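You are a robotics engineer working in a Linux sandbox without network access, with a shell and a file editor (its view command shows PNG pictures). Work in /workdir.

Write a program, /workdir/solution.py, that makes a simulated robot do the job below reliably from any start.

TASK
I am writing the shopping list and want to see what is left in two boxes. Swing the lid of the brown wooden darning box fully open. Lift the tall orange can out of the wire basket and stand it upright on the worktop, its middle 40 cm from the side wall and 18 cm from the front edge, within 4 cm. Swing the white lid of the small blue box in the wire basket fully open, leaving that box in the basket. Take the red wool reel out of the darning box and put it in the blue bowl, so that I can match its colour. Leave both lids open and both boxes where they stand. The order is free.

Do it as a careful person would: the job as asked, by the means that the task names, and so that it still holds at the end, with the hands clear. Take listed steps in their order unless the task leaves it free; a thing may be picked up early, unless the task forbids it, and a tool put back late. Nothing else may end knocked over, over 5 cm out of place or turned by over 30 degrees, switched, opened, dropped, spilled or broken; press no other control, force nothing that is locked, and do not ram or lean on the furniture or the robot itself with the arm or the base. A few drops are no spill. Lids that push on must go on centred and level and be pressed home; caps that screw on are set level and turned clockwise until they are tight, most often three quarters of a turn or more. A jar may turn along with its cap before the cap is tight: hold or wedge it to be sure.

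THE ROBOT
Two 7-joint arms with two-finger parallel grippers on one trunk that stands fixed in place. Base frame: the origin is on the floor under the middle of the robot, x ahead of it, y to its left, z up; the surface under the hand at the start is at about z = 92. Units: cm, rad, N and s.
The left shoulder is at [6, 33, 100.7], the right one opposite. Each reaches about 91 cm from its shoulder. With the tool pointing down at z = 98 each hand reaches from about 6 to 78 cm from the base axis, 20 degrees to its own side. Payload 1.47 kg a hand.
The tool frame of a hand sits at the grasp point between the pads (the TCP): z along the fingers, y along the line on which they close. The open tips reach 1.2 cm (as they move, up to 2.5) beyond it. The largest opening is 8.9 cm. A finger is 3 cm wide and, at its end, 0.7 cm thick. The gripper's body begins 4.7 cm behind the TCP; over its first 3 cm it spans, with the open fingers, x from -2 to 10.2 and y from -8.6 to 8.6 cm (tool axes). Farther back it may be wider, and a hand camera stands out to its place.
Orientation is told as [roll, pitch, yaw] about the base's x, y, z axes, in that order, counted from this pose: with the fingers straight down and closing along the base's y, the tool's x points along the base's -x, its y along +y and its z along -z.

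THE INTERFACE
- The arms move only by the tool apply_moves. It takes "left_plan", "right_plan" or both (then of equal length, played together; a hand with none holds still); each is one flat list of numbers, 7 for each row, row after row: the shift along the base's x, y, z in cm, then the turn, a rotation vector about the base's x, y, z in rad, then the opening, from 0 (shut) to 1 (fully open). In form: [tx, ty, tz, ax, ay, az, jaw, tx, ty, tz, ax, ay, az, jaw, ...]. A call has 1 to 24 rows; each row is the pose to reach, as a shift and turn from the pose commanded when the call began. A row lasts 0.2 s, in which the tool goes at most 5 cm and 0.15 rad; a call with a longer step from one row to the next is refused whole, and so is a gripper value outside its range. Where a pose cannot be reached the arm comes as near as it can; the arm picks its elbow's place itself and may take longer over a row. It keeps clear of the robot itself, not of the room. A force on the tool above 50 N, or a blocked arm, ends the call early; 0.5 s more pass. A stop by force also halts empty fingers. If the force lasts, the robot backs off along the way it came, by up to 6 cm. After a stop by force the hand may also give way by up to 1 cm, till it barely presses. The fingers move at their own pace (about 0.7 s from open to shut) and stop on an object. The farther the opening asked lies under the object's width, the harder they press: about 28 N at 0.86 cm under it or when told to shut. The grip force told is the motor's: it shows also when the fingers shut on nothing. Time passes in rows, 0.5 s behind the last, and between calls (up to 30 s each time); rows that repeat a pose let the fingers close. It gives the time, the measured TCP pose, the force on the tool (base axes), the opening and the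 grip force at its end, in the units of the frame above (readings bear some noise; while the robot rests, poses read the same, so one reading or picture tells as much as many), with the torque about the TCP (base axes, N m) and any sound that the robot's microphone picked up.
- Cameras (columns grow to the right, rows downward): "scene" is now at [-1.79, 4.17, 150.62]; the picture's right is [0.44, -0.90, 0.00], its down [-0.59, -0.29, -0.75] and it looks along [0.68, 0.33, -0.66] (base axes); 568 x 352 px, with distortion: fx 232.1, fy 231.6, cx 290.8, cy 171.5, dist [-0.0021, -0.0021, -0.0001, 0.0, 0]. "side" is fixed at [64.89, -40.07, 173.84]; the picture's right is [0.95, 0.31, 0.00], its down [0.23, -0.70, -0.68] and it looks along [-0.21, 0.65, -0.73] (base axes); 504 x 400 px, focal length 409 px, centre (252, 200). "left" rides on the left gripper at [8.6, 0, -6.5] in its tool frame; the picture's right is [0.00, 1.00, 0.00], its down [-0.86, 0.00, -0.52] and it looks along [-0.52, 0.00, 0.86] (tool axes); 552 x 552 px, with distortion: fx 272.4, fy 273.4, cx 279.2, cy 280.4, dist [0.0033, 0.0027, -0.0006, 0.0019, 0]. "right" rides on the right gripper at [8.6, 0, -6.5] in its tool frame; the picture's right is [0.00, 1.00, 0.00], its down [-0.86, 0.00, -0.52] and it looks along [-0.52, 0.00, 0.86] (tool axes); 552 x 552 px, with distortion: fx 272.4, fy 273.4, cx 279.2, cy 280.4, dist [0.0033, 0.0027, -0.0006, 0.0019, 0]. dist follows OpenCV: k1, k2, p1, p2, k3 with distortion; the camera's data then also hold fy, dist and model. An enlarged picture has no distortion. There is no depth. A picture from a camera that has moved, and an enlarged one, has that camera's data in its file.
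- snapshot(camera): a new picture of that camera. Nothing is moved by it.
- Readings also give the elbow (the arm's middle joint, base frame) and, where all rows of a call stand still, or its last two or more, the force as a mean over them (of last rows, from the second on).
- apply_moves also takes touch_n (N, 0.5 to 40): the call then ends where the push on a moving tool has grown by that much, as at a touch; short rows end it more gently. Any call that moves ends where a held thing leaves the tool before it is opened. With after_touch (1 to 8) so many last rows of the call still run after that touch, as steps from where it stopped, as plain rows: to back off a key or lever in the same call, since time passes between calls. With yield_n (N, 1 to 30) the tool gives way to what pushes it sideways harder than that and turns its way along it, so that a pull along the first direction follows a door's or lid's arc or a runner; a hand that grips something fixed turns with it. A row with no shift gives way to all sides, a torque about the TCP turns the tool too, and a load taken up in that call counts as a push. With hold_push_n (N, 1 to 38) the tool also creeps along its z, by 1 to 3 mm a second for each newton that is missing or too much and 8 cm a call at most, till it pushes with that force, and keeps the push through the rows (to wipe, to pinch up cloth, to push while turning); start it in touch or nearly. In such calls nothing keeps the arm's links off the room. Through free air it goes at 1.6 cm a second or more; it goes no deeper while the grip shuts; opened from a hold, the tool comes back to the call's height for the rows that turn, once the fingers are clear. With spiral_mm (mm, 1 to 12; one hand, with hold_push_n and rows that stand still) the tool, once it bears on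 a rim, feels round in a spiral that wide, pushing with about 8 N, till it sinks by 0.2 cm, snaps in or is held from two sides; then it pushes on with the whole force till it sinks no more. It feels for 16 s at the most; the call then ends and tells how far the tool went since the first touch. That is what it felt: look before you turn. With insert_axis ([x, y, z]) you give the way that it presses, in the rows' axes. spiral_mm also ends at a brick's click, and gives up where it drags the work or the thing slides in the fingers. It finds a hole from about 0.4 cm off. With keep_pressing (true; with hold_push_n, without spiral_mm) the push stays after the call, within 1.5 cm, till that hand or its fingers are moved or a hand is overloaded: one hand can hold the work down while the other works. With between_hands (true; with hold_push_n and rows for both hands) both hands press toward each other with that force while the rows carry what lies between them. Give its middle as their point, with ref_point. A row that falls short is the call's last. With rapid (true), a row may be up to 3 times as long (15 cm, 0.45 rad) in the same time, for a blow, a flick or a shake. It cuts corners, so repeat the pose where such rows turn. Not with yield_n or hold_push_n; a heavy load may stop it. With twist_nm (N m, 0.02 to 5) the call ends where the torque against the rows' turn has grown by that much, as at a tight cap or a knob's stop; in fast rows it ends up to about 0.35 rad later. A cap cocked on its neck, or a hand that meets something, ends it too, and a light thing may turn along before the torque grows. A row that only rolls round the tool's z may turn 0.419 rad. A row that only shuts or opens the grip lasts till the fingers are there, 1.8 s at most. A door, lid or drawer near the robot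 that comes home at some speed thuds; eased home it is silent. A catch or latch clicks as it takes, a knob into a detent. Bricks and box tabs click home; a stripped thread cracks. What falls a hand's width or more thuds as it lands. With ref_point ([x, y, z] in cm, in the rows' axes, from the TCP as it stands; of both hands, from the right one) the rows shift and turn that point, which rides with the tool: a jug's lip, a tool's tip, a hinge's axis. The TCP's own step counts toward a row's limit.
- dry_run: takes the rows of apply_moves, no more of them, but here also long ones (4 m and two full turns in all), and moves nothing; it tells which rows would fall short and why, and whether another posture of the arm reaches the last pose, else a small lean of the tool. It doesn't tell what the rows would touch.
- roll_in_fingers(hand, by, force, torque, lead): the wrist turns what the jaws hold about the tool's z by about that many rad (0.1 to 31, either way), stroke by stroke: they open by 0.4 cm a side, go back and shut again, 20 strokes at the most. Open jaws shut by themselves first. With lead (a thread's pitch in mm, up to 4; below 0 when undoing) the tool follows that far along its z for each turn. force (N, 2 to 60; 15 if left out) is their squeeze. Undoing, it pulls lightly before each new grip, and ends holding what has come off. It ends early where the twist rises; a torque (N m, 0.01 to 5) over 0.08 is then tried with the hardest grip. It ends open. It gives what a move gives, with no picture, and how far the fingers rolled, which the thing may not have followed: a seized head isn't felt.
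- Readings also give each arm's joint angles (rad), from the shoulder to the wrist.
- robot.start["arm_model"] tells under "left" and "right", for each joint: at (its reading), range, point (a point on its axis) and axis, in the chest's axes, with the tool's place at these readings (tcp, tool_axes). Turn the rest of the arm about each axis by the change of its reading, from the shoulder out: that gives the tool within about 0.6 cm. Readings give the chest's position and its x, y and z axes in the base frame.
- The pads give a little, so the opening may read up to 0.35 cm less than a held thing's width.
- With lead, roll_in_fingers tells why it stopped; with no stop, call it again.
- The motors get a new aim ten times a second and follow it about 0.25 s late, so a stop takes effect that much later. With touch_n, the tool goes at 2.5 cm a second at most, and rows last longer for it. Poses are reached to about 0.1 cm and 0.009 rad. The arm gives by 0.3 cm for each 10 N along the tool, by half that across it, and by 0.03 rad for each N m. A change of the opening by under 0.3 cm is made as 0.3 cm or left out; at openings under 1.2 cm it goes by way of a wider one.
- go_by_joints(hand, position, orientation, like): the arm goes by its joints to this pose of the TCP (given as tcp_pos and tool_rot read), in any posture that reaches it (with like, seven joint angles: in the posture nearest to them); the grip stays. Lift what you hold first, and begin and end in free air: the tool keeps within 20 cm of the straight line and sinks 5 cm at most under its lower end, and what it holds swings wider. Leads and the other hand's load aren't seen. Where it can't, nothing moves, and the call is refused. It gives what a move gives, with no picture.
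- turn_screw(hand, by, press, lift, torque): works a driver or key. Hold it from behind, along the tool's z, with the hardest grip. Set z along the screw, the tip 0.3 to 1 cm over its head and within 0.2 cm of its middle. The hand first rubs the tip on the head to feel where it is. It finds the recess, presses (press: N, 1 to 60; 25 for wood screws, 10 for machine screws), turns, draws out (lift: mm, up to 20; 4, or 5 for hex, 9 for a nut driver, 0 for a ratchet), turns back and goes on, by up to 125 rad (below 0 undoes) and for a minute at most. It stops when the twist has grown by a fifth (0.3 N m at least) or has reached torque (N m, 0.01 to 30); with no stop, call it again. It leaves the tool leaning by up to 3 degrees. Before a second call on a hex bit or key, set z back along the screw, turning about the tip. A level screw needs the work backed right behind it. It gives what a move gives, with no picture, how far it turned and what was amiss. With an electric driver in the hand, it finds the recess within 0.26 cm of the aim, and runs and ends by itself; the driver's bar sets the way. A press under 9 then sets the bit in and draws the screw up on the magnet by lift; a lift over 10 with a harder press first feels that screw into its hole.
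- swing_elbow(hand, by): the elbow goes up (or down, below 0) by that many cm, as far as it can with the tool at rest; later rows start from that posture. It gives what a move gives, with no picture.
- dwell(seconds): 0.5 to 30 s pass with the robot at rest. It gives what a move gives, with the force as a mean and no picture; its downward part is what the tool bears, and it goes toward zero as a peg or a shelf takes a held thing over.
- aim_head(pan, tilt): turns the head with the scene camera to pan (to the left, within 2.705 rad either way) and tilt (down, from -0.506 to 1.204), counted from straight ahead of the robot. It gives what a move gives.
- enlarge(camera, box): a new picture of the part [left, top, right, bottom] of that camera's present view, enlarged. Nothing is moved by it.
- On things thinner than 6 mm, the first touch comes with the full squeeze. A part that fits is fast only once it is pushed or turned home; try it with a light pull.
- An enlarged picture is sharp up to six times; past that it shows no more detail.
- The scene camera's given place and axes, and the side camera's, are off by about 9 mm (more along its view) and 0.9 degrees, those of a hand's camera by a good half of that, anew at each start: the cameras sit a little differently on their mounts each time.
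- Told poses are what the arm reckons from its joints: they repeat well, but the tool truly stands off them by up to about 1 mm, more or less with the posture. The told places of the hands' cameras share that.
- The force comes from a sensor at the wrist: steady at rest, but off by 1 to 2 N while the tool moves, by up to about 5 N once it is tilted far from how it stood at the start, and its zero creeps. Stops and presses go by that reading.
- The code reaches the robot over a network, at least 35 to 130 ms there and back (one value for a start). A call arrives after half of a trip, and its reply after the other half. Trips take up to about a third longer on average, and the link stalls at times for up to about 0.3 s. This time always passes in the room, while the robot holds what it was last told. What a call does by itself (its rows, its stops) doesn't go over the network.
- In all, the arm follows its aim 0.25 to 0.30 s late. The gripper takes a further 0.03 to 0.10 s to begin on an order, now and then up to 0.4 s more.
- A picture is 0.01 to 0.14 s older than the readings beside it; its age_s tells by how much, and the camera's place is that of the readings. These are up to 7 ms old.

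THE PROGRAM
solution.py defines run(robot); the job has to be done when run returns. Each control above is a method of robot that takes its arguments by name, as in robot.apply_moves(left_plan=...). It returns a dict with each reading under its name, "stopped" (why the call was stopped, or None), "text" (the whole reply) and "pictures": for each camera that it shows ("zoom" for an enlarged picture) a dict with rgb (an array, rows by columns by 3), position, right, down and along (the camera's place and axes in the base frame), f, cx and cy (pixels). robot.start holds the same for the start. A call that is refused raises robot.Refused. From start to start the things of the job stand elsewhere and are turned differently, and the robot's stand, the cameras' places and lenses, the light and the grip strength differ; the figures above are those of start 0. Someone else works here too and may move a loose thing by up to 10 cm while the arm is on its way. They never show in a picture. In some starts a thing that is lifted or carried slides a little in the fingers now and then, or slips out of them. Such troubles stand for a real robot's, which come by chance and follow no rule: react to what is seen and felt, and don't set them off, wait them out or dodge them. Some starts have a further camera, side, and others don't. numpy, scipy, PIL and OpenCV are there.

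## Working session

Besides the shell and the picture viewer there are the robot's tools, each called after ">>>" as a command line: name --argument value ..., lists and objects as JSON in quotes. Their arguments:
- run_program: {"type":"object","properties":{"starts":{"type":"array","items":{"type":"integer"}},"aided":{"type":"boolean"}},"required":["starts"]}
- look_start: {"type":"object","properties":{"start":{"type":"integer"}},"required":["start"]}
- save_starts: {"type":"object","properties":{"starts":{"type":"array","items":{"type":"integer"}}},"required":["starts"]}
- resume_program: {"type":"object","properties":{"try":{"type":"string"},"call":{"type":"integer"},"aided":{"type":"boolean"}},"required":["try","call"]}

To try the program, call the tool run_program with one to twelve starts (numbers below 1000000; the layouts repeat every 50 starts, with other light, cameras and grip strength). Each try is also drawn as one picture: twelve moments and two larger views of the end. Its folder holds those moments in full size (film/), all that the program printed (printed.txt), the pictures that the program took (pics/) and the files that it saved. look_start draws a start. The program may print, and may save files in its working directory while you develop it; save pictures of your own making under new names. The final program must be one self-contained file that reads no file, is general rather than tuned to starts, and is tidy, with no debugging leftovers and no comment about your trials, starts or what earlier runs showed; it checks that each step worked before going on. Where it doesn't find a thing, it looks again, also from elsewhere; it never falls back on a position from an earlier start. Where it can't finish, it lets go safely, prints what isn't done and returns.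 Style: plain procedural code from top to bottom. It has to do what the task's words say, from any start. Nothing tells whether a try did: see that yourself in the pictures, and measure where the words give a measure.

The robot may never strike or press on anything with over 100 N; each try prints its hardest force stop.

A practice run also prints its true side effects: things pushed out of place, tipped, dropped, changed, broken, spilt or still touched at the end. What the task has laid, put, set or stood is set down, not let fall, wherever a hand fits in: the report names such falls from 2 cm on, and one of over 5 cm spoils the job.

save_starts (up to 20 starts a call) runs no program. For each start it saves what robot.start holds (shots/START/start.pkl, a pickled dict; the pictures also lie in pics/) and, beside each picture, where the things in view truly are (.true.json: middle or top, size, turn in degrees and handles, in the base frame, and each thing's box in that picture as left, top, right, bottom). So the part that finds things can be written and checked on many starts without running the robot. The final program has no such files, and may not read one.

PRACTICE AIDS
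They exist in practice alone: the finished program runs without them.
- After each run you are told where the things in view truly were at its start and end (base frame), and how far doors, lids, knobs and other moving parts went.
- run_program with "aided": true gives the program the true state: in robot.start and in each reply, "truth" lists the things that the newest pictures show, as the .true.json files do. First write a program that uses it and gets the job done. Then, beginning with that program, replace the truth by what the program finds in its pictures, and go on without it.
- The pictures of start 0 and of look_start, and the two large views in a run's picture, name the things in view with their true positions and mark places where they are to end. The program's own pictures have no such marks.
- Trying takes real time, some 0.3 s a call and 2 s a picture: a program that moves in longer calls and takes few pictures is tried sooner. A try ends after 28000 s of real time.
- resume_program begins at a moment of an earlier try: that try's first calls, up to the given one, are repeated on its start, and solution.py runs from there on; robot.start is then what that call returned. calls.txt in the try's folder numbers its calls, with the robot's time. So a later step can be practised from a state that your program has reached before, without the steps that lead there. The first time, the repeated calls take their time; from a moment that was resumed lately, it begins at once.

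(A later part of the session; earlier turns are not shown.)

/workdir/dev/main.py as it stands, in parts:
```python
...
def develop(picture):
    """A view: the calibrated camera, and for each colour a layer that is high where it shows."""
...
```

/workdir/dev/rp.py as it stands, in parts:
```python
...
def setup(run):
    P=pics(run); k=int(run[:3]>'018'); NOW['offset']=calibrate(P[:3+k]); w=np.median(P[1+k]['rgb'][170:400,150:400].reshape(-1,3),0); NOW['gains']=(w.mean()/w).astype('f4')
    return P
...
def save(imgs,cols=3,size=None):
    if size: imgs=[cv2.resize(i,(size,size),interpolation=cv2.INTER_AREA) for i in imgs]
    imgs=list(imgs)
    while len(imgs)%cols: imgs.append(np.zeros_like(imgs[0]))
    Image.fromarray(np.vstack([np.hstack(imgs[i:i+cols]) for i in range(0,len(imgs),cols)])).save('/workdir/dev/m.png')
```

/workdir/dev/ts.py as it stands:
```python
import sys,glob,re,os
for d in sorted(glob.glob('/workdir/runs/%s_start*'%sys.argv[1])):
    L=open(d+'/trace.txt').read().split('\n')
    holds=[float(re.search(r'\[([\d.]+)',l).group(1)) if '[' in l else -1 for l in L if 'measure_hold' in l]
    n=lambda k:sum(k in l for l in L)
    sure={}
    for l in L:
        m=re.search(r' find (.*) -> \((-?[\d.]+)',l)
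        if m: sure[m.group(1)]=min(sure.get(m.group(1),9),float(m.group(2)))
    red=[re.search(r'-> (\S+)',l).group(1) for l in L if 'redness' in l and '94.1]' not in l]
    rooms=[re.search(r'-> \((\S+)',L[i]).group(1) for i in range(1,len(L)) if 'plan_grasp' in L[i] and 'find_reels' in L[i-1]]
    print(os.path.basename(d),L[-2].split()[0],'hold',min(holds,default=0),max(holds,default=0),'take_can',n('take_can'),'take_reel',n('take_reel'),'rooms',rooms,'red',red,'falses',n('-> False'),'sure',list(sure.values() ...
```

>>> run_program --starts '[70,71,72,73,74,75,76,77,78,79,81,82]'

```text
start 70: the program ran to its end; ended at 174 s after 135 calls; force stops 0; side effects: none; picture: runs/019_start70/film.png
truly, at the start (base frame, cm): darning box lid middle [35.9, 3.0, 99.4], turned to -0.0 degrees (shut 0.0, open 105.0); deodorant can middle [63.9, 47.1, 102.5], turned -40.0 degrees; corner worktop top [45.0, 15.0, 92.0], turned -90.0 degrees; cotton bud box lid middle [56.4, 53.9, 99.9], turned to 24.3 degrees (shut 0.0, open 110.0); wool bowl top [50.3, 23.0, 92.5], turned -90.0 degrees; darning box middle [36.3, 3.0, 95.5], turned -90.0 degrees; deodorant can button middle [63.9, 47.1, 113.4], slid to -0.0 (shut 0.0, open 0.3); wool bowl middle [50.3, 23.0, 94.0], turned -90.0 degrees
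truly, at the end (base frame, cm): darning box lid middle [46.3, 2.9, 106.7], turned to 105.0 degrees (shut 0.0, open 105.0); deodorant can middle [39.8, 24.9, 102.1], turned -28.0 degrees; corner worktop top [45.0, 15.0, 92.0], turned -90.0 degrees; cotton bud box lid middle [63.0, 54.0, 101.6], turned to 110.0 degrees (shut 0.0, open 110.0); darning wool reel middle [50.2, 23.1, 93.3], turned -104.0 degrees; wool bowl top [50.3, 23.0, 92.5], turned -90.0 degrees; deodorant can button middle [39.8, 24.9, 113.0], slid to -0.0 (shut 0.0, open 0.3); darning box middle [36.5, 3.0, 95.5], turned -90.0 degrees; darning wool reel middle [33.4, 5.6, 93.3], turned 58.0 degrees; darning wool reel middle [33.3, 0.2, 93.3], turned -19.0 degrees; darning wool reel middle [39.7, 5.5, 93.3], turned -122.0 degrees; darning wool reel middle [39.7, 0.3, 93.3], turned -14.0 degrees; darning wool reel middle [33.2, 11.4, 93.3], turned -123.0 degrees; darning wool reel middle [39.7, 11.3, 93.3], turned -41.0 degrees; darning wool reel middle [39.6, -5.5, 93.3], turned -140.0 degrees; wool bowl middle [50.3, 23.0, 94.0], turned -90.0 degrees
truly, parts that move: darning box lid turns from 0 (shut) to 105 (open) degrees: -0 at the start, -0 to 105 on the way, 105 at the end; cotton bud box lid turns from 0 (shut) to 110 (open) degrees: 24.3 at the start, 24.3 to 110 on the way, 110 at the end; deodorant can button slides from 0 (shut) to 3 (open) mm: -0 at the start, -0 to -0 on the way, -0 at the end; air freshener can button slides from 0 (shut) to 3 (open) mm: -0 at the start, -0 to -0 on the way, -0 at the end; hand soap bottle pump slides from 0 (shut) to 13 (open) mm: -0 at the start, -0 to -0 on the way, -0 at the end
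Done.

start 71: the program ran to its end; ended at 332 s after 241 calls; force stops 0; side effects: none; picture: runs/019_start71/film.png
truly, at the start (base frame, cm): darning box lid middle [46.2, 8.0, 99.4], turned to -0.0 degrees (shut 0.0, open 105.0); deodorant can middle [74.2, 52.1, 102.5], turned -40.0 degrees; corner worktop top [55.0, 20.0, 92.0], turned -90.0 degrees; cotton bud box lid middle [66.7, 58.9, 99.9], turned to 24.3 degrees (shut 0.0, open 110.0); wool bowl top [60.6, 28.0, 92.5], turned -90.0 degrees; darning box middle [46.6, 8.0, 95.5], turned -90.0 degrees
truly, at the end (base frame, cm): darning box lid middle [56.7, 8.7, 106.8], turned to 103.9 degrees (shut 0.0, open 105.0); deodorant can middle [49.9, 29.9, 102.1], turned -27.0 degrees; corner worktop top [55.0, 20.0, 92.0], turned -90.0 degrees; cotton bud box lid middle [73.2, 59.0, 101.6], turned to 110.0 degrees (shut 0.0, open 110.0); darning wool reel middle [45.3, 1.0, 93.3], turned 148.0 degrees; wool bowl top [60.6, 28.0, 92.5], turned -90.0 degrees; deodorant can button middle [49.9, 29.9, 113.0], slid to -0.0 (shut 0.0, open 0.3); darning box middle [47.1, 8.3, 95.5], turned -88.0 degrees; darning wool reel middle [43.9, 10.8, 93.3], turned 60.0 degrees; darning wool reel middle [45.4, 6.2, 93.3], turned -19.0 degrees; darning wool reel middle [50.2, 11.0, 93.3], turned -119.0 degrees; darning wool reel middle [50.4, 5.8, 93.3], turned -12.0 degrees; darning wool reel middle [43.4, 16.6, 93.3], turned -120.0 degrees; darning wool reel middle [50.0, 0.0, 93.3], turned -137.0 degrees; darning wool reel middle [49.9, 16.9, 93.3], turned -38.0 degrees; wool bowl middle [60.6, 28.0, 94.0], turned -90.0 degrees
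truly, parts that move: darning box lid turns from 0 (shut) to 105 (open) degrees: -0 at the start, -0 to 105 on the way, 103.9 at the end; cotton bud box lid turns from 0 (shut) to 110 (open) degrees: 24.3 at the start, 24.3 to 110 on the way, 110 at the end; deodorant can button slides from 0 (shut) to 3 (open) mm: -0 at the start, -0 to -0 on the way, -0 at the end; hand soap bottle pump slides from 0 (shut) to 13 (open) mm: -0 at the start, -0 to -0 on the way, -0 at the end; air freshener can button slides from 0 (shut) to 3 (open) mm: -0 at the start, -0 to -0 on the way, -0 at the end
Not done: the red reel is not in the bowl: there is no room for the fingers round the reel

start 72: the program ran to its end; ended at 187 s after 146 calls; force stops 0; side effects: none; picture: runs/019_start72/film.png
truly, at the start (base frame, cm): darning box lid middle [45.5, 8.0, 99.4], turned to -0.0 degrees (shut 0.0, open 105.0); deodorant can middle [73.5, 52.1, 102.5], turned -40.0 degrees; corner worktop top [50.0, 20.0, 92.0], turned -90.0 degrees; cotton bud box lid middle [66.0, 58.9, 99.9], turned to 24.3 degrees (shut 0.0, open 110.0); wool bowl top [59.9, 28.0, 92.5], turned -90.0 degrees; darning box middle [45.9, 8.0, 95.5], turned -90.0 degrees
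truly, at the end (base frame, cm): darning box lid middle [55.8, 8.0, 106.7], turned to 105.0 degrees (shut 0.0, open 105.0); deodorant can middle [44.6, 29.9, 102.1], turned -23.0 degrees; corner worktop top [50.0, 20.0, 92.0], turned -90.0 degrees; cotton bud box lid middle [72.5, 59.1, 101.6], turned to 110.0 degrees (shut 0.0, open 110.0); darning wool reel middle [59.9, 28.1, 93.3], turned -114.0 degrees; wool bowl top [59.9, 28.0, 92.5], turned -90.0 degrees; deodorant can button middle [44.6, 29.9, 113.0], slid to -0.0 (shut 0.0, open 0.3); darning box middle [46.0, 8.0, 95.5], turned -90.0 degrees; darning wool reel middle [42.9, 10.6, 93.3], turned 58.0 degrees; darning wool reel middle [42.9, 5.1, 93.3], turned -19.0 degrees; darning wool reel middle [49.2, 10.6, 93.3], turned -122.0 degrees; darning wool reel middle [49.3, 5.4, 93.3], turned -14.0 degrees; darning wool reel middle [42.7, 16.3, 93.3], turned -123.0 degrees; darning wool reel middle [49.2, 16.3, 93.3], turned -41.0 degrees; darning wool reel middle [49.2, -0.5, 93.3], turned -140.0 degrees; wool bowl middle [59.9, 28.0, 94.0], turned -90.0 degrees
truly, parts that move: darning box lid turns from 0 (shut) to 105 (open) degrees: -0 at the start, -0 to 105 on the way, 105 at the end; cotton bud box lid turns from 0 (shut) to 110 (open) degrees: 24.3 at the start, 24.3 to 110 on the way, 110 at the end; deodorant can button slides from 0 (shut) to 3 (open) mm: -0 at the start, -0 to -0 on the way, -0 at the end; air freshener can button slides from 0 (shut) to 3 (open) mm: -0 at the start, -0 to -0 on the way, -0 at the end; hand soap bottle pump slides from 0 (shut) to 13 (open) mm: -0 at the start, -0 to -0 on the way, -0 at the end
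Done.

start 73: the program ran to its end; ended at 187 s after 144 calls; force stops 0; side effects: none; picture: runs/019_start73/film.png
truly, at the start (base frame, cm): darning box lid middle [46.0, 8.0, 99.4], turned to -0.0 degrees (shut 0.0, open 105.0); deodorant can middle [74.0, 52.1, 102.5], turned -40.0 degrees; corner worktop top [55.0, 20.0, 92.0], turned -90.0 degrees; cotton bud box lid middle [66.5, 58.9, 99.9], turned to 24.3 degrees (shut 0.0, open 110.0); wool bowl top [60.4, 28.0, 92.5], turned -90.0 degrees; darning box middle [46.4, 8.0, 95.5], turned -90.0 degrees
truly, at the end (base frame, cm): darning box lid middle [56.4, 7.9, 106.7], turned to 105.0 degrees (shut 0.0, open 105.0); deodorant can middle [49.8, 29.6, 102.1], turned -23.0 degrees; corner worktop top [55.0, 20.0, 92.0], turned -90.0 degrees; cotton bud box lid middle [73.2, 59.0, 101.6], turned to 110.0 degrees (shut 0.0, open 110.0); darning wool reel middle [60.3, 28.0, 93.3], turned -104.0 degrees; wool bowl top [60.4, 28.0, 92.5], turned -90.0 degrees; deodorant can button middle [49.8, 29.6, 113.0], slid to -0.0 (shut 0.0, open 0.3); darning box middle [46.6, 8.0, 95.5], turned -90.0 degrees; darning wool reel middle [43.5, 10.6, 93.3], turned 57.0 degrees; darning wool reel middle [43.4, 5.2, 93.3], turned -19.0 degrees; darning wool reel middle [49.8, 10.5, 93.3], turned -122.0 degrees; darning wool reel middle [49.8, 5.4, 93.3], turned -14.0 degrees; darning wool reel middle [43.3, 16.4, 93.3], turned -123.0 degrees; darning wool reel middle [49.9, 16.3, 93.3], turned -41.0 degrees; darning wool reel middle [49.7, -0.5, 93.3], turned -140.0 degrees; wool bowl middle [60.4, 28.0, 94.0], turned -90.0 degrees
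truly, parts that move: darning box lid turns from 0 (shut) to 105 (open) degrees: -0 at the start, -0 to 105 on the way, 105 at the end; cotton bud box lid turns from 0 (shut) to 110 (open) degrees: 24.3 at the start, 24.3 to 110 on the way, 110 at the end; deodorant can button slides from 0 (shut) to 3 (open) mm: -0 at the start, -0 to -0 on the way, -0 at the end; air freshener can button slides from 0 (shut) to 3 (open) mm: -0 at the start, -0 to -0 on the way, -0 at the end; hand soap bottle pump slides from 0 (shut) to 13 (open) mm: -0 at the start, -0 to -0 on the way, -0 at the end
Done.

start 74: the program ran to its end; ended at 183 s after 145 calls; force stops 0; side effects: none; picture: runs/019_start74/film.png
truly, at the start (base frame, cm): darning box lid middle [56.6, 1.1, 99.4], turned to -0.0 degrees (shut 0.0, open 105.0); deodorant can middle [84.6, 45.2, 102.5], turned -40.0 degrees; corner worktop top [55.0, 20.0, 92.0], turned -90.0 degrees; cotton bud box lid middle [77.1, 52.0, 99.9], turned to 24.3 degrees (shut 0.0, open 110.0); wool bowl top [71.0, 21.1, 92.5], turned -90.0 degrees; darning box middle [57.0, 1.1, 95.5], turned -90.0 degrees
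truly, at the end (base frame, cm): darning box lid middle [66.9, 1.1, 106.7], turned to 105.0 degrees (shut 0.0, open 105.0); deodorant can middle [49.7, 29.5, 102.1], turned -29.0 degrees; corner worktop top [55.0, 20.0, 92.0], turned -90.0 degrees; cotton bud box lid middle [83.6, 52.1, 101.6], turned to 110.0 degrees (shut 0.0, open 110.0); darning wool reel middle [71.0, 21.2, 93.3], turned -105.0 degrees; wool bowl top [71.0, 21.1, 92.5], turned -90.0 degrees; deodorant can button middle [49.7, 29.5, 113.0], slid to -0.0 (shut 0.0, open 0.3); darning box middle [57.2, 1.1, 95.5], turned -90.0 degrees; darning wool reel middle [54.0, 3.7, 93.3], turned 58.0 degrees; darning wool reel middle [54.0, -1.7, 93.3], turned -19.0 degrees; darning wool reel middle [60.3, 3.7, 93.3], turned -122.0 degrees; darning wool reel middle [60.4, -1.5, 93.3], turned -14.0 degrees; darning wool reel middle [53.9, 9.5, 93.3], turned -123.0 degrees; darning wool reel middle [60.4, 9.4, 93.3], turned -41.0 degrees; darning wool reel middle [60.3, -7.4, 93.3], turned -140.0 degrees; hand soap bottle pump middle [90.2, 2.3, 108.4], slid to -0.0 (shut 0.0, open 1.3)
truly, parts that move: darning box lid turns from 0 (shut) to 105 (open) degrees: -0 at the start, -0 to 105 on the way, 105 at the end; cotton bud box lid turns from 0 (shut) to 110 (open) degrees: 24.3 at the start, 24.3 to 110 on the way, 110 at the end; deodorant can button slides from 0 (shut) to 3 (open) mm: -0 at the start, -0 to -0 on the way, -0 at the end; hand soap bottle pump slides from 0 (shut) to 13 (open) mm: -0 at the start, -0 to -0 on the way, -0 at the end; tap lever turns from 0 (shut) to 28 (open) degrees: -0 at the start, -0 to -0 on the way, -0 at the end; air freshener can button slides from 0 (shut) to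 3 (open) mm: -0 at the start, -0 to -0 on the way, -0 at the end
Done.

start 75: the program ran to its end; ended at 192 s after 148 calls; force stops 0; side effects: none; picture: runs/019_start75/film.png
truly, at the start (base frame, cm): darning box lid middle [42.7, 3.0, 99.4], turned to -0.0 degrees (shut 0.0, open 105.0); deodorant can middle [70.7, 47.1, 102.5], turned -40.0 degrees; corner worktop top [45.0, 15.0, 92.0], turned -90.0 degrees; cotton bud box lid middle [63.2, 53.9, 99.9], turned to 24.3 degrees (shut 0.0, open 110.0); wool bowl top [57.1, 23.0, 92.5], turned -90.0 degrees; darning box middle [43.1, 3.0, 95.5], turned -90.0 degrees
truly, at the end (base frame, cm): darning box lid middle [53.1, 2.9, 106.7], turned to 105.0 degrees (shut 0.0, open 105.0); deodorant can middle [39.9, 24.8, 102.1], turned -28.0 degrees; corner worktop top [45.0, 15.0, 92.0], turned -90.0 degrees; cotton bud box lid middle [69.9, 54.0, 101.6], turned to 110.0 degrees (shut 0.0, open 110.0); darning wool reel middle [57.2, 23.2, 93.3], turned -103.0 degrees; wool bowl top [57.1, 23.0, 92.5], turned -90.0 degrees; deodorant can button middle [39.9, 24.8, 113.0], slid to -0.0 (shut 0.0, open 0.3); darning box middle [43.3, 3.0, 95.5], turned -90.0 degrees; darning wool reel middle [40.2, 5.6, 93.3], turned 58.0 degrees; darning wool reel middle [40.1, 0.3, 93.3], turned -19.0 degrees; darning wool reel middle [46.5, 5.6, 93.3], turned -122.0 degrees; darning wool reel middle [46.5, 0.4, 93.3], turned -14.0 degrees; darning wool reel middle [40.0, 11.4, 93.3], turned -123.0 degrees; darning wool reel middle [46.5, 11.3, 93.3], turned -41.0 degrees; darning wool reel middle [46.4, -5.5, 93.3], turned -140.0 degrees; wool bowl middle [57.1, 23.0, 94.0], turned -90.0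 degrees
truly, parts that move: darning box lid turns from 0 (shut) to 105 (open) degrees: -0 at the start, -0 to 105 on the way, 105 at the end; cotton bud box lid turns from 0 (shut) to 110 (open) degrees: 24.3 at the start, 24.3 to 110 on the way, 110 at the end; deodorant can button slides from 0 (shut) to 3 (open) mm: -0 at the start, -0 to -0 on the way, -0 at the end; air freshener can button slides from 0 (shut) to 3 (open) mm: -0 at the start, -0 to -0 on the way, -0 at the end; hand soap bottle pump slides from 0 (shut) to 13 (open) mm: -0 at the start, -0 to -0 on the way, -0 at the end
Done.

start 76: the program ran to its end; ended at 187 s after 148 calls; force stops 0; side effects: none; picture: runs/019_start76/film.png
truly, at the start (base frame, cm): darning box lid middle [37.7, 8.0, 99.4], turned to -0.0 degrees (shut 0.0, open 105.0); deodorant can middle [65.7, 52.1, 102.5], turned -40.0 degrees; corner worktop top [45.0, 20.0, 92.0], turned -90.0 degrees; cotton bud box lid middle [58.2, 58.9, 99.9], turned to 24.3 degrees (shut 0.0, open 110.0); wool bowl top [52.1, 28.0, 92.5], turned -90.0 degrees; darning box middle [38.1, 8.0, 95.5], turned -90.0 degrees
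truly, at the end (base frame, cm): darning box lid middle [48.0, 7.9, 106.7], turned to 105.0 degrees (shut 0.0, open 105.0); deodorant can middle [39.9, 29.9, 102.1], turned -19.0 degrees; corner worktop top [45.0, 20.0, 92.0], turned -90.0 degrees; cotton bud box lid middle [64.7, 59.1, 101.6], turned to 110.0 degrees (shut 0.0, open 110.0); darning wool reel middle [52.1, 28.2, 93.3], turned -112.0 degrees; wool bowl top [52.1, 28.0, 92.5], turned -90.0 degrees; deodorant can button middle [39.9, 29.9, 113.0], slid to -0.0 (shut 0.0, open 0.3); darning box middle [38.2, 8.0, 95.5], turned -90.0 degrees; darning wool reel middle [35.1, 10.6, 93.3], turned 58.0 degrees; darning wool reel middle [35.1, 5.2, 93.3], turned -19.0 degrees; darning wool reel middle [41.4, 10.6, 93.3], turned -122.0 degrees; darning wool reel middle [41.5, 5.4, 93.3], turned -14.0 degrees; darning wool reel middle [35.0, 16.4, 93.3], turned -123.0 degrees; darning wool reel middle [41.5, 16.3, 93.3], turned -41.0 degrees; darning wool reel middle [41.3, -0.5, 93.3], turned -140.0 degrees; wool bowl middle [52.1, 28.0, 94.0], turned -90.0 degrees
truly, parts that move: darning box lid turns from 0 (shut) to 105 (open) degrees: -0 at the start, -0 to 105 on the way, 105 at the end; cotton bud box lid turns from 0 (shut) to 110 (open) degrees: 24.3 at the start, 24.2 to 110 on the way, 110 at the end; deodorant can button slides from 0 (shut) to 3 (open) mm: -0 at the start, -0 to -0 on the way, -0 at the end; air freshener can button slides from 0 (shut) to 3 (open) mm: -0 at the start, -0 to -0 on the way, -0 at the end; hand soap bottle pump slides from 0 (shut) to 13 (open) mm: -0 at the start, -0 to -0 on the way, -0 at the end
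Done.

start 77: the program ran to its end; ended at 194 s after 158 calls; force stops 0; side effects: none; picture: runs/019_start77/film.png
truly, at the start (base frame, cm): darning box lid middle [51.6, 6.7, 99.4], turned to -0.0 degrees (shut 0.0, open 105.0); deodorant can middle [79.6, 50.8, 102.5], turned -40.0 degrees; corner worktop top [50.0, 25.0, 92.0], turned -90.0 degrees; cotton bud box lid middle [72.1, 57.6, 99.9], turned to 24.3 degrees (shut 0.0, open 110.0); wool bowl top [66.0, 26.7, 92.5], turned -90.0 degrees; darning box middle [52.0, 6.7, 95.5], turned -90.0 degrees
truly, at the end (base frame, cm): darning box lid middle [62.0, 6.6, 106.7], turned to 105.0 degrees (shut 0.0, open 105.0); deodorant can middle [44.9, 34.9, 102.1], turned -17.0 degrees; corner worktop top [50.0, 25.0, 92.0], turned -90.0 degrees; cotton bud box lid middle [78.6, 57.7, 101.6], turned to 110.0 degrees (shut 0.0, open 110.0); darning wool reel middle [66.2, 26.9, 93.3], turned -105.0 degrees; wool bowl top [66.0, 26.7, 92.5], turned -90.0 degrees; deodorant can button middle [44.9, 34.9, 113.0], slid to -0.0 (shut 0.0, open 0.3); darning box middle [52.2, 6.7, 95.5], turned -90.0 degrees; darning wool reel middle [49.1, 9.3, 93.3], turned 57.0 degrees; darning wool reel middle [49.0, 3.9, 93.3], turned -19.0 degrees; darning wool reel middle [55.4, 9.2, 93.3], turned -122.0 degrees; darning wool reel middle [55.4, 4.0, 93.3], turned -14.0 degrees; darning wool reel middle [49.0, 15.1, 93.3], turned -123.0 degrees; darning wool reel middle [55.5, 15.0, 93.3], turned -41.0 degrees; darning wool reel middle [55.3, -1.8, 93.3], turned -140.0 degrees; hand soap bottle pump middle [85.2, 7.3, 108.4], slid to -0.0 (shut 0.0, open 1.3)
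truly, parts that move: darning box lid turns from 0 (shut) to 105 (open) degrees: -0 at the start, -0 to 105 on the way, 105 at the end; cotton bud box lid turns from 0 (shut) to 110 (open) degrees: 24.3 at the start, 24.3 to 110 on the way, 110 at the end; deodorant can button slides from 0 (shut) to 3 (open) mm: -0 at the start, -0 to -0 on the way, -0 at the end; hand soap bottle pump slides from 0 (shut) to 13 (open) mm: -0 at the start, -0 to -0 on the way, -0 at the end; tap lever turns from 0 (shut) to 28 (open) degrees: -0 at the start, -0 to -0 on the way, -0 at the end; air freshener can button slides from 0 (shut) to 3 (open) mm: -0 at the start, -0 to -0 on the way, -0 at the end
Done.

start 78: the program ran to its end; ended at 183 s after 147 calls; force stops 0; side effects: none; picture: runs/019_start78/film.png
truly, at the start (base frame, cm): darning box lid middle [56.6, 3.3, 99.4], turned to -0.0 degrees (shut 0.0, open 105.0); deodorant can middle [84.6, 47.4, 102.5], turned -40.0 degrees; corner worktop top [55.0, 20.0, 92.0], turned -90.0 degrees; cotton bud box lid middle [77.1, 54.2, 99.9], turned to 24.3 degrees (shut 0.0, open 110.0); wool bowl top [71.0, 23.3, 92.5], turned -90.0 degrees; darning box middle [57.0, 3.3, 95.5], turned -90.0 degrees
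truly, at the end (base frame, cm): darning box lid middle [67.0, 3.2, 106.7], turned to 105.0 degrees (shut 0.0, open 105.0); deodorant can middle [50.0, 29.8, 102.1], turned -27.0 degrees; corner worktop top [55.0, 20.0, 92.0], turned -90.0 degrees; cotton bud box lid middle [83.7, 54.3, 101.6], turned to 110.0 degrees (shut 0.0, open 110.0); darning wool reel middle [71.0, 23.5, 93.3], turned -114.0 degrees; wool bowl top [71.0, 23.3, 92.5], turned -90.0 degrees; deodorant can button middle [50.0, 29.8, 113.0], slid to -0.0 (shut 0.0, open 0.3); darning box middle [57.2, 3.3, 95.5], turned -90.0 degrees; darning wool reel middle [54.1, 5.9, 93.3], turned 57.0 degrees; darning wool reel middle [54.0, 0.5, 93.3], turned -19.0 degrees; darning wool reel middle [60.4, 5.9, 93.3], turned -122.0 degrees; darning wool reel middle [60.4, 0.7, 93.3], turned -14.0 degrees; darning wool reel middle [53.9, 11.7, 93.3], turned -123.0 degrees; darning wool reel middle [60.4, 11.6, 93.3], turned -41.0 degrees; darning wool reel middle [60.3, -5.2, 93.3], turned -140.0 degrees; hand soap bottle pump middle [90.2, 2.3, 108.4], slid to -0.0 (shut 0.0, open 1.3)
truly, parts that move: darning box lid turns from 0 (shut) to 105 (open) degrees: -0 at the start, -0 to 105 on the way, 105 at the end; cotton bud box lid turns from 0 (shut) to 110 (open) degrees: 24.3 at the start, 24.3 to 110 on the way, 110 at the end; deodorant can button slides from 0 (shut) to 3 (open) mm: -0 at the start, -0 to -0 on the way, -0 at the end; hand soap bottle pump slides from 0 (shut) to 13 (open) mm: -0 at the start, -0 to -0 on the way, -0 at the end; tap lever turns from 0 (shut) to 28 (open) degrees: -0 at the start, -0 to -0 on the way, -0 at the end; air freshener can button slides from 0 (shut) to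 3 (open) mm: -0 at the start, -0 to -0 on the way, -0 at the end
Done.

start 79: the program ran to its end; ended at 172 s after 139 calls; force stops 0; side effects: none; picture: runs/019_start79/film.png
truly, at the start (base frame, cm): darning box lid middle [47.5, 13.0, 99.4], turned to -0.0 degrees (shut 0.0, open 105.0); deodorant can middle [75.5, 57.1, 102.5], turned -40.0 degrees; corner worktop top [50.0, 25.0, 92.0], turned -90.0 degrees; cotton bud box lid middle [68.0, 63.9, 99.9], turned to 24.3 degrees (shut 0.0, open 110.0); wool bowl top [61.9, 33.0, 92.5], turned -90.0 degrees; darning box middle [47.9, 13.0, 95.5], turned -90.0 degrees
truly, at the end (base frame, cm): darning box lid middle [57.9, 12.9, 106.7], turned to 105.0 degrees (shut 0.0, open 105.0); deodorant can middle [44.7, 34.7, 102.1], turned -28.0 degrees; corner worktop top [50.0, 25.0, 92.0], turned -90.0 degrees; cotton bud box lid middle [74.6, 64.0, 101.6], turned to 110.0 degrees (shut 0.0, open 110.0); darning wool reel middle [61.9, 33.5, 93.3], turned -104.0 degrees; wool bowl top [61.9, 33.0, 92.5], turned -90.0 degrees; deodorant can button middle [44.7, 34.7, 113.0], slid to -0.0 (shut 0.0, open 0.3); darning box middle [48.1, 13.0, 95.5], turned -90.0 degrees; darning wool reel middle [45.0, 15.6, 93.3], turned 58.0 degrees; darning wool reel middle [44.9, 10.1, 93.3], turned -19.0 degrees; darning wool reel middle [51.2, 15.5, 93.3], turned -122.0 degrees; darning wool reel middle [51.3, 10.3, 93.3], turned -14.0 degrees; darning wool reel middle [44.8, 21.4, 93.3], turned -123.0 degrees; darning wool reel middle [51.3, 21.3, 93.3], turned -41.0 degrees; darning wool reel middle [51.2, 4.5, 93.3], turned -140.0 degrees; wool bowl middle [61.9, 33.0, 94.0], turned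 -90.0 degrees
truly, parts that move: darning box lid turns from 0 (shut) to 105 (open) degrees: -0 at the start, -0 to 105 on the way, 105 at the end; cotton bud box lid turns from 0 (shut) to 110 (open) degrees: 24.3 at the start, 24.3 to 110 on the way, 110 at the end; deodorant can button slides from 0 (shut) to 3 (open) mm: -0 at the start, -0 to -0 on the way, -0 at the end; hand soap bottle pump slides from 0 (shut) to 13 (open) mm: -0 at the start, -0 to -0 on the way, -0 at the end; air freshener can button slides from 0 (shut) to 3 (open) mm: -0 at the start, -0 to -0 on the way, -0 at the end
Done.

start 81: the program ran to its end; ended at 187 s after 146 calls; force stops 0; side effects: none; picture: runs/019_start81/film.png
truly, at the start (base frame, cm): darning box lid middle [43.6, 8.0, 99.4], turned to -0.0 degrees (shut 0.0, open 105.0); deodorant can middle [71.6, 52.1, 102.5], turned -40.0 degrees; corner worktop top [50.0, 20.0, 92.0], turned -90.0 degrees; cotton bud box lid middle [64.1, 58.9, 99.9], turned to 24.3 degrees (shut 0.0, open 110.0); wool bowl top [58.0, 28.0, 92.5], turned -90.0 degrees; darning box middle [44.0, 8.0, 95.5], turned -90.0 degrees
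truly, at the end (base frame, cm): darning box lid middle [54.0, 8.0, 106.7], turned to 105.0 degrees (shut 0.0, open 105.0); deodorant can middle [44.8, 29.8, 102.1], turned -29.0 degrees; corner worktop top [50.0, 20.0, 92.0], turned -90.0 degrees; cotton bud box lid middle [70.6, 59.1, 101.6], turned to 110.0 degrees (shut 0.0, open 110.0); darning wool reel middle [58.0, 28.0, 93.3], turned -104.0 degrees; wool bowl top [58.0, 28.0, 92.5], turned -90.0 degrees; deodorant can button middle [44.8, 29.8, 113.0], slid to -0.0 (shut 0.0, open 0.3); darning box middle [44.2, 8.0, 95.5], turned -90.0 degrees; darning wool reel middle [41.0, 10.6, 93.3], turned 58.0 degrees; darning wool reel middle [41.0, 5.1, 93.3], turned -19.0 degrees; darning wool reel middle [47.3, 10.6, 93.3], turned -122.0 degrees; darning wool reel middle [47.4, 5.4, 93.3], turned -14.0 degrees; darning wool reel middle [40.9, 16.3, 93.3], turned -123.0 degrees; darning wool reel middle [47.4, 16.3, 93.3], turned -41.0 degrees; darning wool reel middle [47.3, -0.5, 93.3], turned -140.0 degrees; wool bowl middle [58.0, 28.0, 94.0], turned -90.0 degrees
truly, parts that move: darning box lid turns from 0 (shut) to 105 (open) degrees: -0 at the start, -0 to 105 on the way, 105 at the end; cotton bud box lid turns from 0 (shut) to 110 (open) degrees: 24.3 at the start, 24.3 to 110 on the way, 110 at the end; deodorant can button slides from 0 (shut) to 3 (open) mm: -0 at the start, -0 to -0 on the way, -0 at the end; air freshener can button slides from 0 (shut) to 3 (open) mm: -0 at the start, -0 to -0 on the way, -0 at the end; hand soap bottle pump slides from 0 (shut) to 13 (open) mm: -0 at the start, -0 to -0 on the way, -0 at the end
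Done.

start 82: the program ran to its end; ended at 166 s after 133 calls; force stops 0; side effects: none; picture: runs/019_start82/film.png
truly, at the start (base frame, cm): darning box lid middle [51.6, 3.0, 99.4], turned to -0.0 degrees (shut 0.0, open 105.0); deodorant can middle [79.6, 47.1, 102.5], turned -40.0 degrees; corner worktop top [50.0, 25.0, 92.0], turned -90.0 degrees; cotton bud box lid middle [72.1, 53.9, 99.9], turned to 24.3 degrees (shut 0.0, open 110.0); wool bowl top [66.0, 23.0, 92.5], turned -90.0 degrees; darning box middle [52.0, 3.0, 95.5], turned -90.0 degrees
truly, at the end (base frame, cm): darning box lid middle [62.0, 2.9, 106.7], turned to 105.0 degrees (shut 0.0, open 105.0); deodorant can middle [45.0, 34.2, 102.1], turned -28.0 degrees; corner worktop top [50.0, 25.0, 92.0], turned -90.0 degrees; cotton bud box lid middle [78.6, 54.0, 101.6], turned to 110.0 degrees (shut 0.0, open 110.0); darning wool reel middle [65.8, 22.9, 93.3], turned -97.0 degrees; wool bowl top [66.0, 23.0, 92.5], turned -90.0 degrees; darning box middle [52.2, 3.0, 95.5], turned -90.0 degrees; darning wool reel middle [49.1, 5.6, 93.3], turned 58.0 degrees; darning wool reel middle [49.0, 0.2, 93.3], turned -19.0 degrees; darning wool reel middle [55.3, 5.5, 93.3], turned -122.0 degrees; darning wool reel middle [55.4, 0.4, 93.3], turned -14.0 degrees; darning wool reel middle [48.9, 11.4, 93.3], turned -123.0 degrees; deodorant can button middle [45.0, 34.2, 113.0], slid to -0.0 (shut 0.0, open 0.3); darning wool reel middle [55.4, 11.3, 93.3], turned -41.0 degrees; darning wool reel middle [55.3, -5.5, 93.3], turned -140.0 degrees; china duck middle [77.0, 1.1, 98.5], turned -50.0 degrees
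truly, parts that move: darning box lid turns from 0 (shut) to 105 (open) degrees: -0 at the start, -0 to 105 on the way, 105 at the end; cotton bud box lid turns from 0 (shut) to 110 (open) degrees: 24.3 at the start, 24.3 to 110 on the way, 110 at the end; deodorant can button slides from 0 (shut) to 3 (open) mm: -0 at the start, -0 to -0 on the way, -0 at the end; hand soap bottle pump slides from 0 (shut) to 13 (open) mm: -0 at the start, -0 to -0 on the way, -0 at the end; tap lever turns from 0 (shut) to 28 (open) degrees: -0 at the start, -0 to -0 on the way, -0 at the end; tap spout turns from 0 (shut) to -70 (open) degrees: 0 at the start, 0 to 0 on the way, 0 at the end; air freshener can button slides from 0 (shut) to 3 (open) mm: -0 at the start, -0 to -0 on the way, -0 at the end
Done.
```

```bash
cd /workdir; python dev/ts.py 019
```

```text
019_start70 173.7 hold 13.62 13.77 take_can 1 take_reel 1 rooms ['-0.52', '0.16'] red ['1.11'] falses 2 sure [3.02, 2.24, 1.36, 1.32, 1.63] Done.
019_start71 332.0 hold 13.91 13.99 take_can 1 take_reel 3 rooms ['-0.52', '0.07', '0.09', '0.15', '-1.38', '-0.29', '-0.08', '0.08', '-1.22'] red ['0.25', '0.03'] falses 3 sure [2.29, 2.01, 1.48, 1.64, 2.64] Not done: the red reel is not in the bowl: there is no room for the fingers round the reel
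019_start72 186.6 hold 13.78 13.9 take_can 1 take_reel 1 rooms ['-0.52', '0.08', '0.11'] red ['0.90'] falses 2 sure [2.48, 2.22, 1.53, 1.72, 1.48] Done.
019_start73 186.5 hold 13.7 13.95 take_can 1 take_reel 1 rooms ['-0.52', '0.06', '0.14'] red ['0.72'] falses 2 sure [2.63, 2.28, 1.41, 1.8, 1.91] Done.
019_start74 182.9 hold 13.64 13.89 take_can 1 take_reel 1 rooms ['-0.52', '0.04', '0.13'] red ['0.82'] falses 2 sure [2.67, 2.02, 1.39, 1.53, 1.54] Done.
019_start75 192.2 hold 13.36 13.95 take_can 1 take_reel 1 rooms ['-0.52', '0.09', '0.11'] red ['0.63'] falses 2 sure [2.21, 2.06, 1.53, 1.68, 1.64] Done.
019_start76 186.9 hold -1 14.05 take_can 2 take_reel 1 rooms ['-0.52', '0.19'] red ['1.24'] falses 3 sure [2.24, 2.36, 1.52, 1.69, 1.53] Done.
019_start77 194.2 hold 13.69 15.17 take_can 2 take_reel 1 rooms ['-0.52', '0.11'] red ['0.89'] falses 3 sure [2.58, 2.13, 1.5, 1.55, 1.52] Done.
019_start78 183.2 hold 13.72 13.85 take_can 1 take_reel 1 rooms ['-0.52', '0.03', '0.25'] red ['0.72'] falses 2 sure [2.46, 2.13, 1.2, 1.7, 1.86] Done.
019_start79 172.1 hold 13.65 13.85 take_can 1 take_reel 1 rooms ['-0.52', '0.11'] red ['0.91'] falses 2 sure [2.26, 2.15, 1.52, 1.72, 1.12] Done.
019_start81 187.2 hold 13.72 13.84 take_can 1 take_reel 1 rooms ['-0.52', '-0.01', '0.15'] red ['1.06'] falses 2 sure [2.08, 2.05, 1.57, 1.71, 1.69] Done.
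019_start82 166.2 hold 13.48 13.72 take_can 1 take_reel 1 rooms ['-0.52', '0.10'] red ['0.72'] falses 2 sure [2.11, 2.0, 1.49, 1.49, 1.5] Done.
```

```bash
cd /workdir; grep -v "travel\|measure_hold" runs/019_start71/trace.txt | grep -v "^[0-9.]* move .* -> True" | cut -c1-130 | grep -v find_reels | sed -n '9,75p' | tr '\n' ';' | sed 's/, 94.1//g'; cd dev; cat > c5.py <<'EOF'
from rp import *
P=setup('019_start71')
Z=[p for p in P if 'zoom' in p['name']]; print([p['name'] for p in Z])
L=[p for p in P if 'left' in p['name'] and 106<p['position'][2]<111]; print([(p['name'],p['position']) for p in L])
g=lambda p:np.clip(develop(p)['rgb']*2,0,255).astype('u1')
save([cv2.resize(g(p),(552,552)) for p in Z[:3]+L[:3]])
EOF
python c5.py
```

```text
39.1 find darning box -> (1.69 [46.91, 8.27, -0.01, 1.82]) (1.0s);42.6 redness [49.84, -0.22] -> 0.44 ;42.6 redness [43.29, -0.15] -> 1.12 ;42.6 redness [43.63, 5.37] -> 0.35 ;42.6 redness [49.98, 5.54] -> 0.08 ;46.7 redness [43.63, 10.54] -> 0.10 ;46.7 redness [43.47, 16.29] -> 0.03 ;46.7 redness [49.97, 16.28] -> -0.03 ;46.7 redness [49.9, 10.52] -> -0.32 ;46.7 choose_reel  -> [43.29, -0.15] (1.6s);48.6 plan_grasp [43.34, -0.4] -> (-0.52 [43.57, -0.4, 95.16] [-0.1, 0.0, -0.99]) ;48.6 roomier_spot [43.34, -0.4] -> [44.94, 0.6] (1.1s);48.6 plan_grasp [44.94, 0.6] -> (0.27 [44.86, 1.05, 95.16] [-0.08, -0.07, -0.99]) ;64.8 plan_grasp [44.95, 0.43] -> (0.07 [44.87, 0.89, 95.16] [-0.08, -0.07, -0.99]) ;64.8 roomier_spot [44.95, 0.43] -> [45.15, 0.63] (1.1s);64.8 plan_grasp [45.15, 0.63] -> (0.28 [45.07, 1.09, 95.16] [-0.08, -0.07, -0.99]) ;80.9 plan_grasp [45.29, 0.76] -> (0.09 [45.21, 1.21, 95.16] [-0.08, -0.07, -0.99]) ;80.9 roomier_spot [45.29, 0.76] -> [44.89, 0.76] (1.1s);80.9 plan_grasp [44.89, 0.76] -> (0.25 [44.85, 1.22, 95.16] [-0.09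, -0.06, -0.99]) ;97.1 plan_grasp [44.67, 0.79] -> (0.15 [44.59, 1.24, 95.16] [-0.08, -0.07, -0.99]) ;105.3 take_reel  -> [0.32, 0.15, 1.07] (4.4s);108.0 redness [44.91, 0.99, 101.6] -> 0.25 ;112.0 move [44.7, 1.21, 94.61] -> False stopped in row 6 (left hand): the force on the tool changed by as much F [0.2, -0.1, 0.5] ;122.4 find bowl -> (2.68 [60.63, 28.21, -0.03]) ;128.2 find darning box -> (1.72 [46.91, 8.27, -0.01, 1.83]) ;132.3 redness [49.86, -0.23] -> 0.41 ;132.3 redness [44.67, 1.03] -> 1.15 ;132.3 redness [43.48, 5.63] -> 0.30 ;132.3 redness [49.99, 5.54] -> 0.17 ;136.3 redness [43.47, 16.27] -> 0.01 ;136.3 redness [43.63, 10.53] -> 0.07 ;136.3 redness [49.97, 16.26] -> 0.08 ;136.3 redness [49.9, 10.51] -> -0.33 ;136.3 choose_reel  -> [49.86, -0.23] (1.4s);138.2 plan_grasp [49.93, -0.41] -> (-1.38 [49.53, -0.31, 95.17] [0.03, 0.05, -1.0]) ;138.2 roomier_spot [49.93, -0.41] -> [49.53, -0.41] ;138.2 plan_grasp [49.53, -0.41] -> (-1.19 [49.19, -0.21, 95.18] [-0.0, -0.0, -1.0]) ;154.6 take_reel  -> None (1.1s);163.2 find darning box -> (1.72 [47.3, 8.56, 0.04, 1.8]) ;166.7 redness [49.99, 0.28] -> 0.42 ;166.7 redness [43.95, 5.82] -> 0.79 ;166.7 redness [50.47, 6.01] -> 0.15 ;166.7 redness [45.27, 1.28] -> 1.22 ;170.7 redness [43.46, 16.46] -> 0.02 ;170.7 redness [49.94, 16.78] -> 0.09 ;170.7 redness [43.89, 10.71] -> 0.11 ;170.7 redness [50.16, 10.98] -> -0.32 ;170.7 choose_reel  -> [43.91, 5.62] (1.4s);172.6 plan_grasp [43.88, 5.76] -> (-0.29 [44.33, 5.66, 95.16] [-0.07, -0.08, -0.99]) ;172.6 roomier_spot [43.88, 5.76] -> [45.08, 5.96] ;172.6 plan_grasp [45.08, 5.96] -> (0.10 [44.98, 6.41, 95.16] [-0.08, -0.07, -0.99]) ;188.0 plan_grasp [45.39, 5.99] -> (-0.08 [45.21, 6.36, 95.17] [-0.04, -0.04, -1.0]) ;188.0 roomier_spot [45.39, 5.99] -> [45.39, 6.19] ;188.0 plan_grasp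 [45.39, 6.19] -> (0.06 [45.21, 6.56, 95.17] [-0.04, -0.04, -1.0]) ;203.3 plan_grasp [45.39, 6.21] -> (0.08 [45.21, 6.59, 95.17] [-0.04, -0.04, -1.0]) ;203.3 roomier_spot [45.39, 6.21] -> [45.39, 6.21] ;211.5 take_reel  -> [0.39, 0.13, 1.13] (1.9s);214.2 redness [45.5, 6.33, 101.6] -> 0.03 ;218.4 move [45.24, 6.59, 94.79] -> False stopped in row 6 (left hand): the force on the tool changed by as much F [0.0, -0.3, 0.9];228.5 find bowl -> (2.64 [60.62, 28.19, -0.02]) ;234.8 find darning box -> (1.70 [47.29, 8.57, 0.04, 1.81]) ;238.0 redness [49.99, 0.24] -> 0.44 ;238.0 redness [45.45, 6.34] -> 0.66 ;238.0 redness [45.34, 1.17] -> 1.08 ;238.0 redness [50.47, 5.98] -> 0.18 ;242.0 redness [43.45, 16.44] -> 0.03 ;242.0 redness [49.93, 16.77] -> -0.06 ;['028_zoom', '032_zoom', '035_zoom', '101_zoom', '104_zoom', '108_zoom', '130_zoom', '134_zoom', '137_zoom', '187_zoom', '190_zoom', '193_zoom']
[('082_left', [50.82, -4.84, 109.13]), ('169_left', [51.38, 0.65, 109.2])]
```

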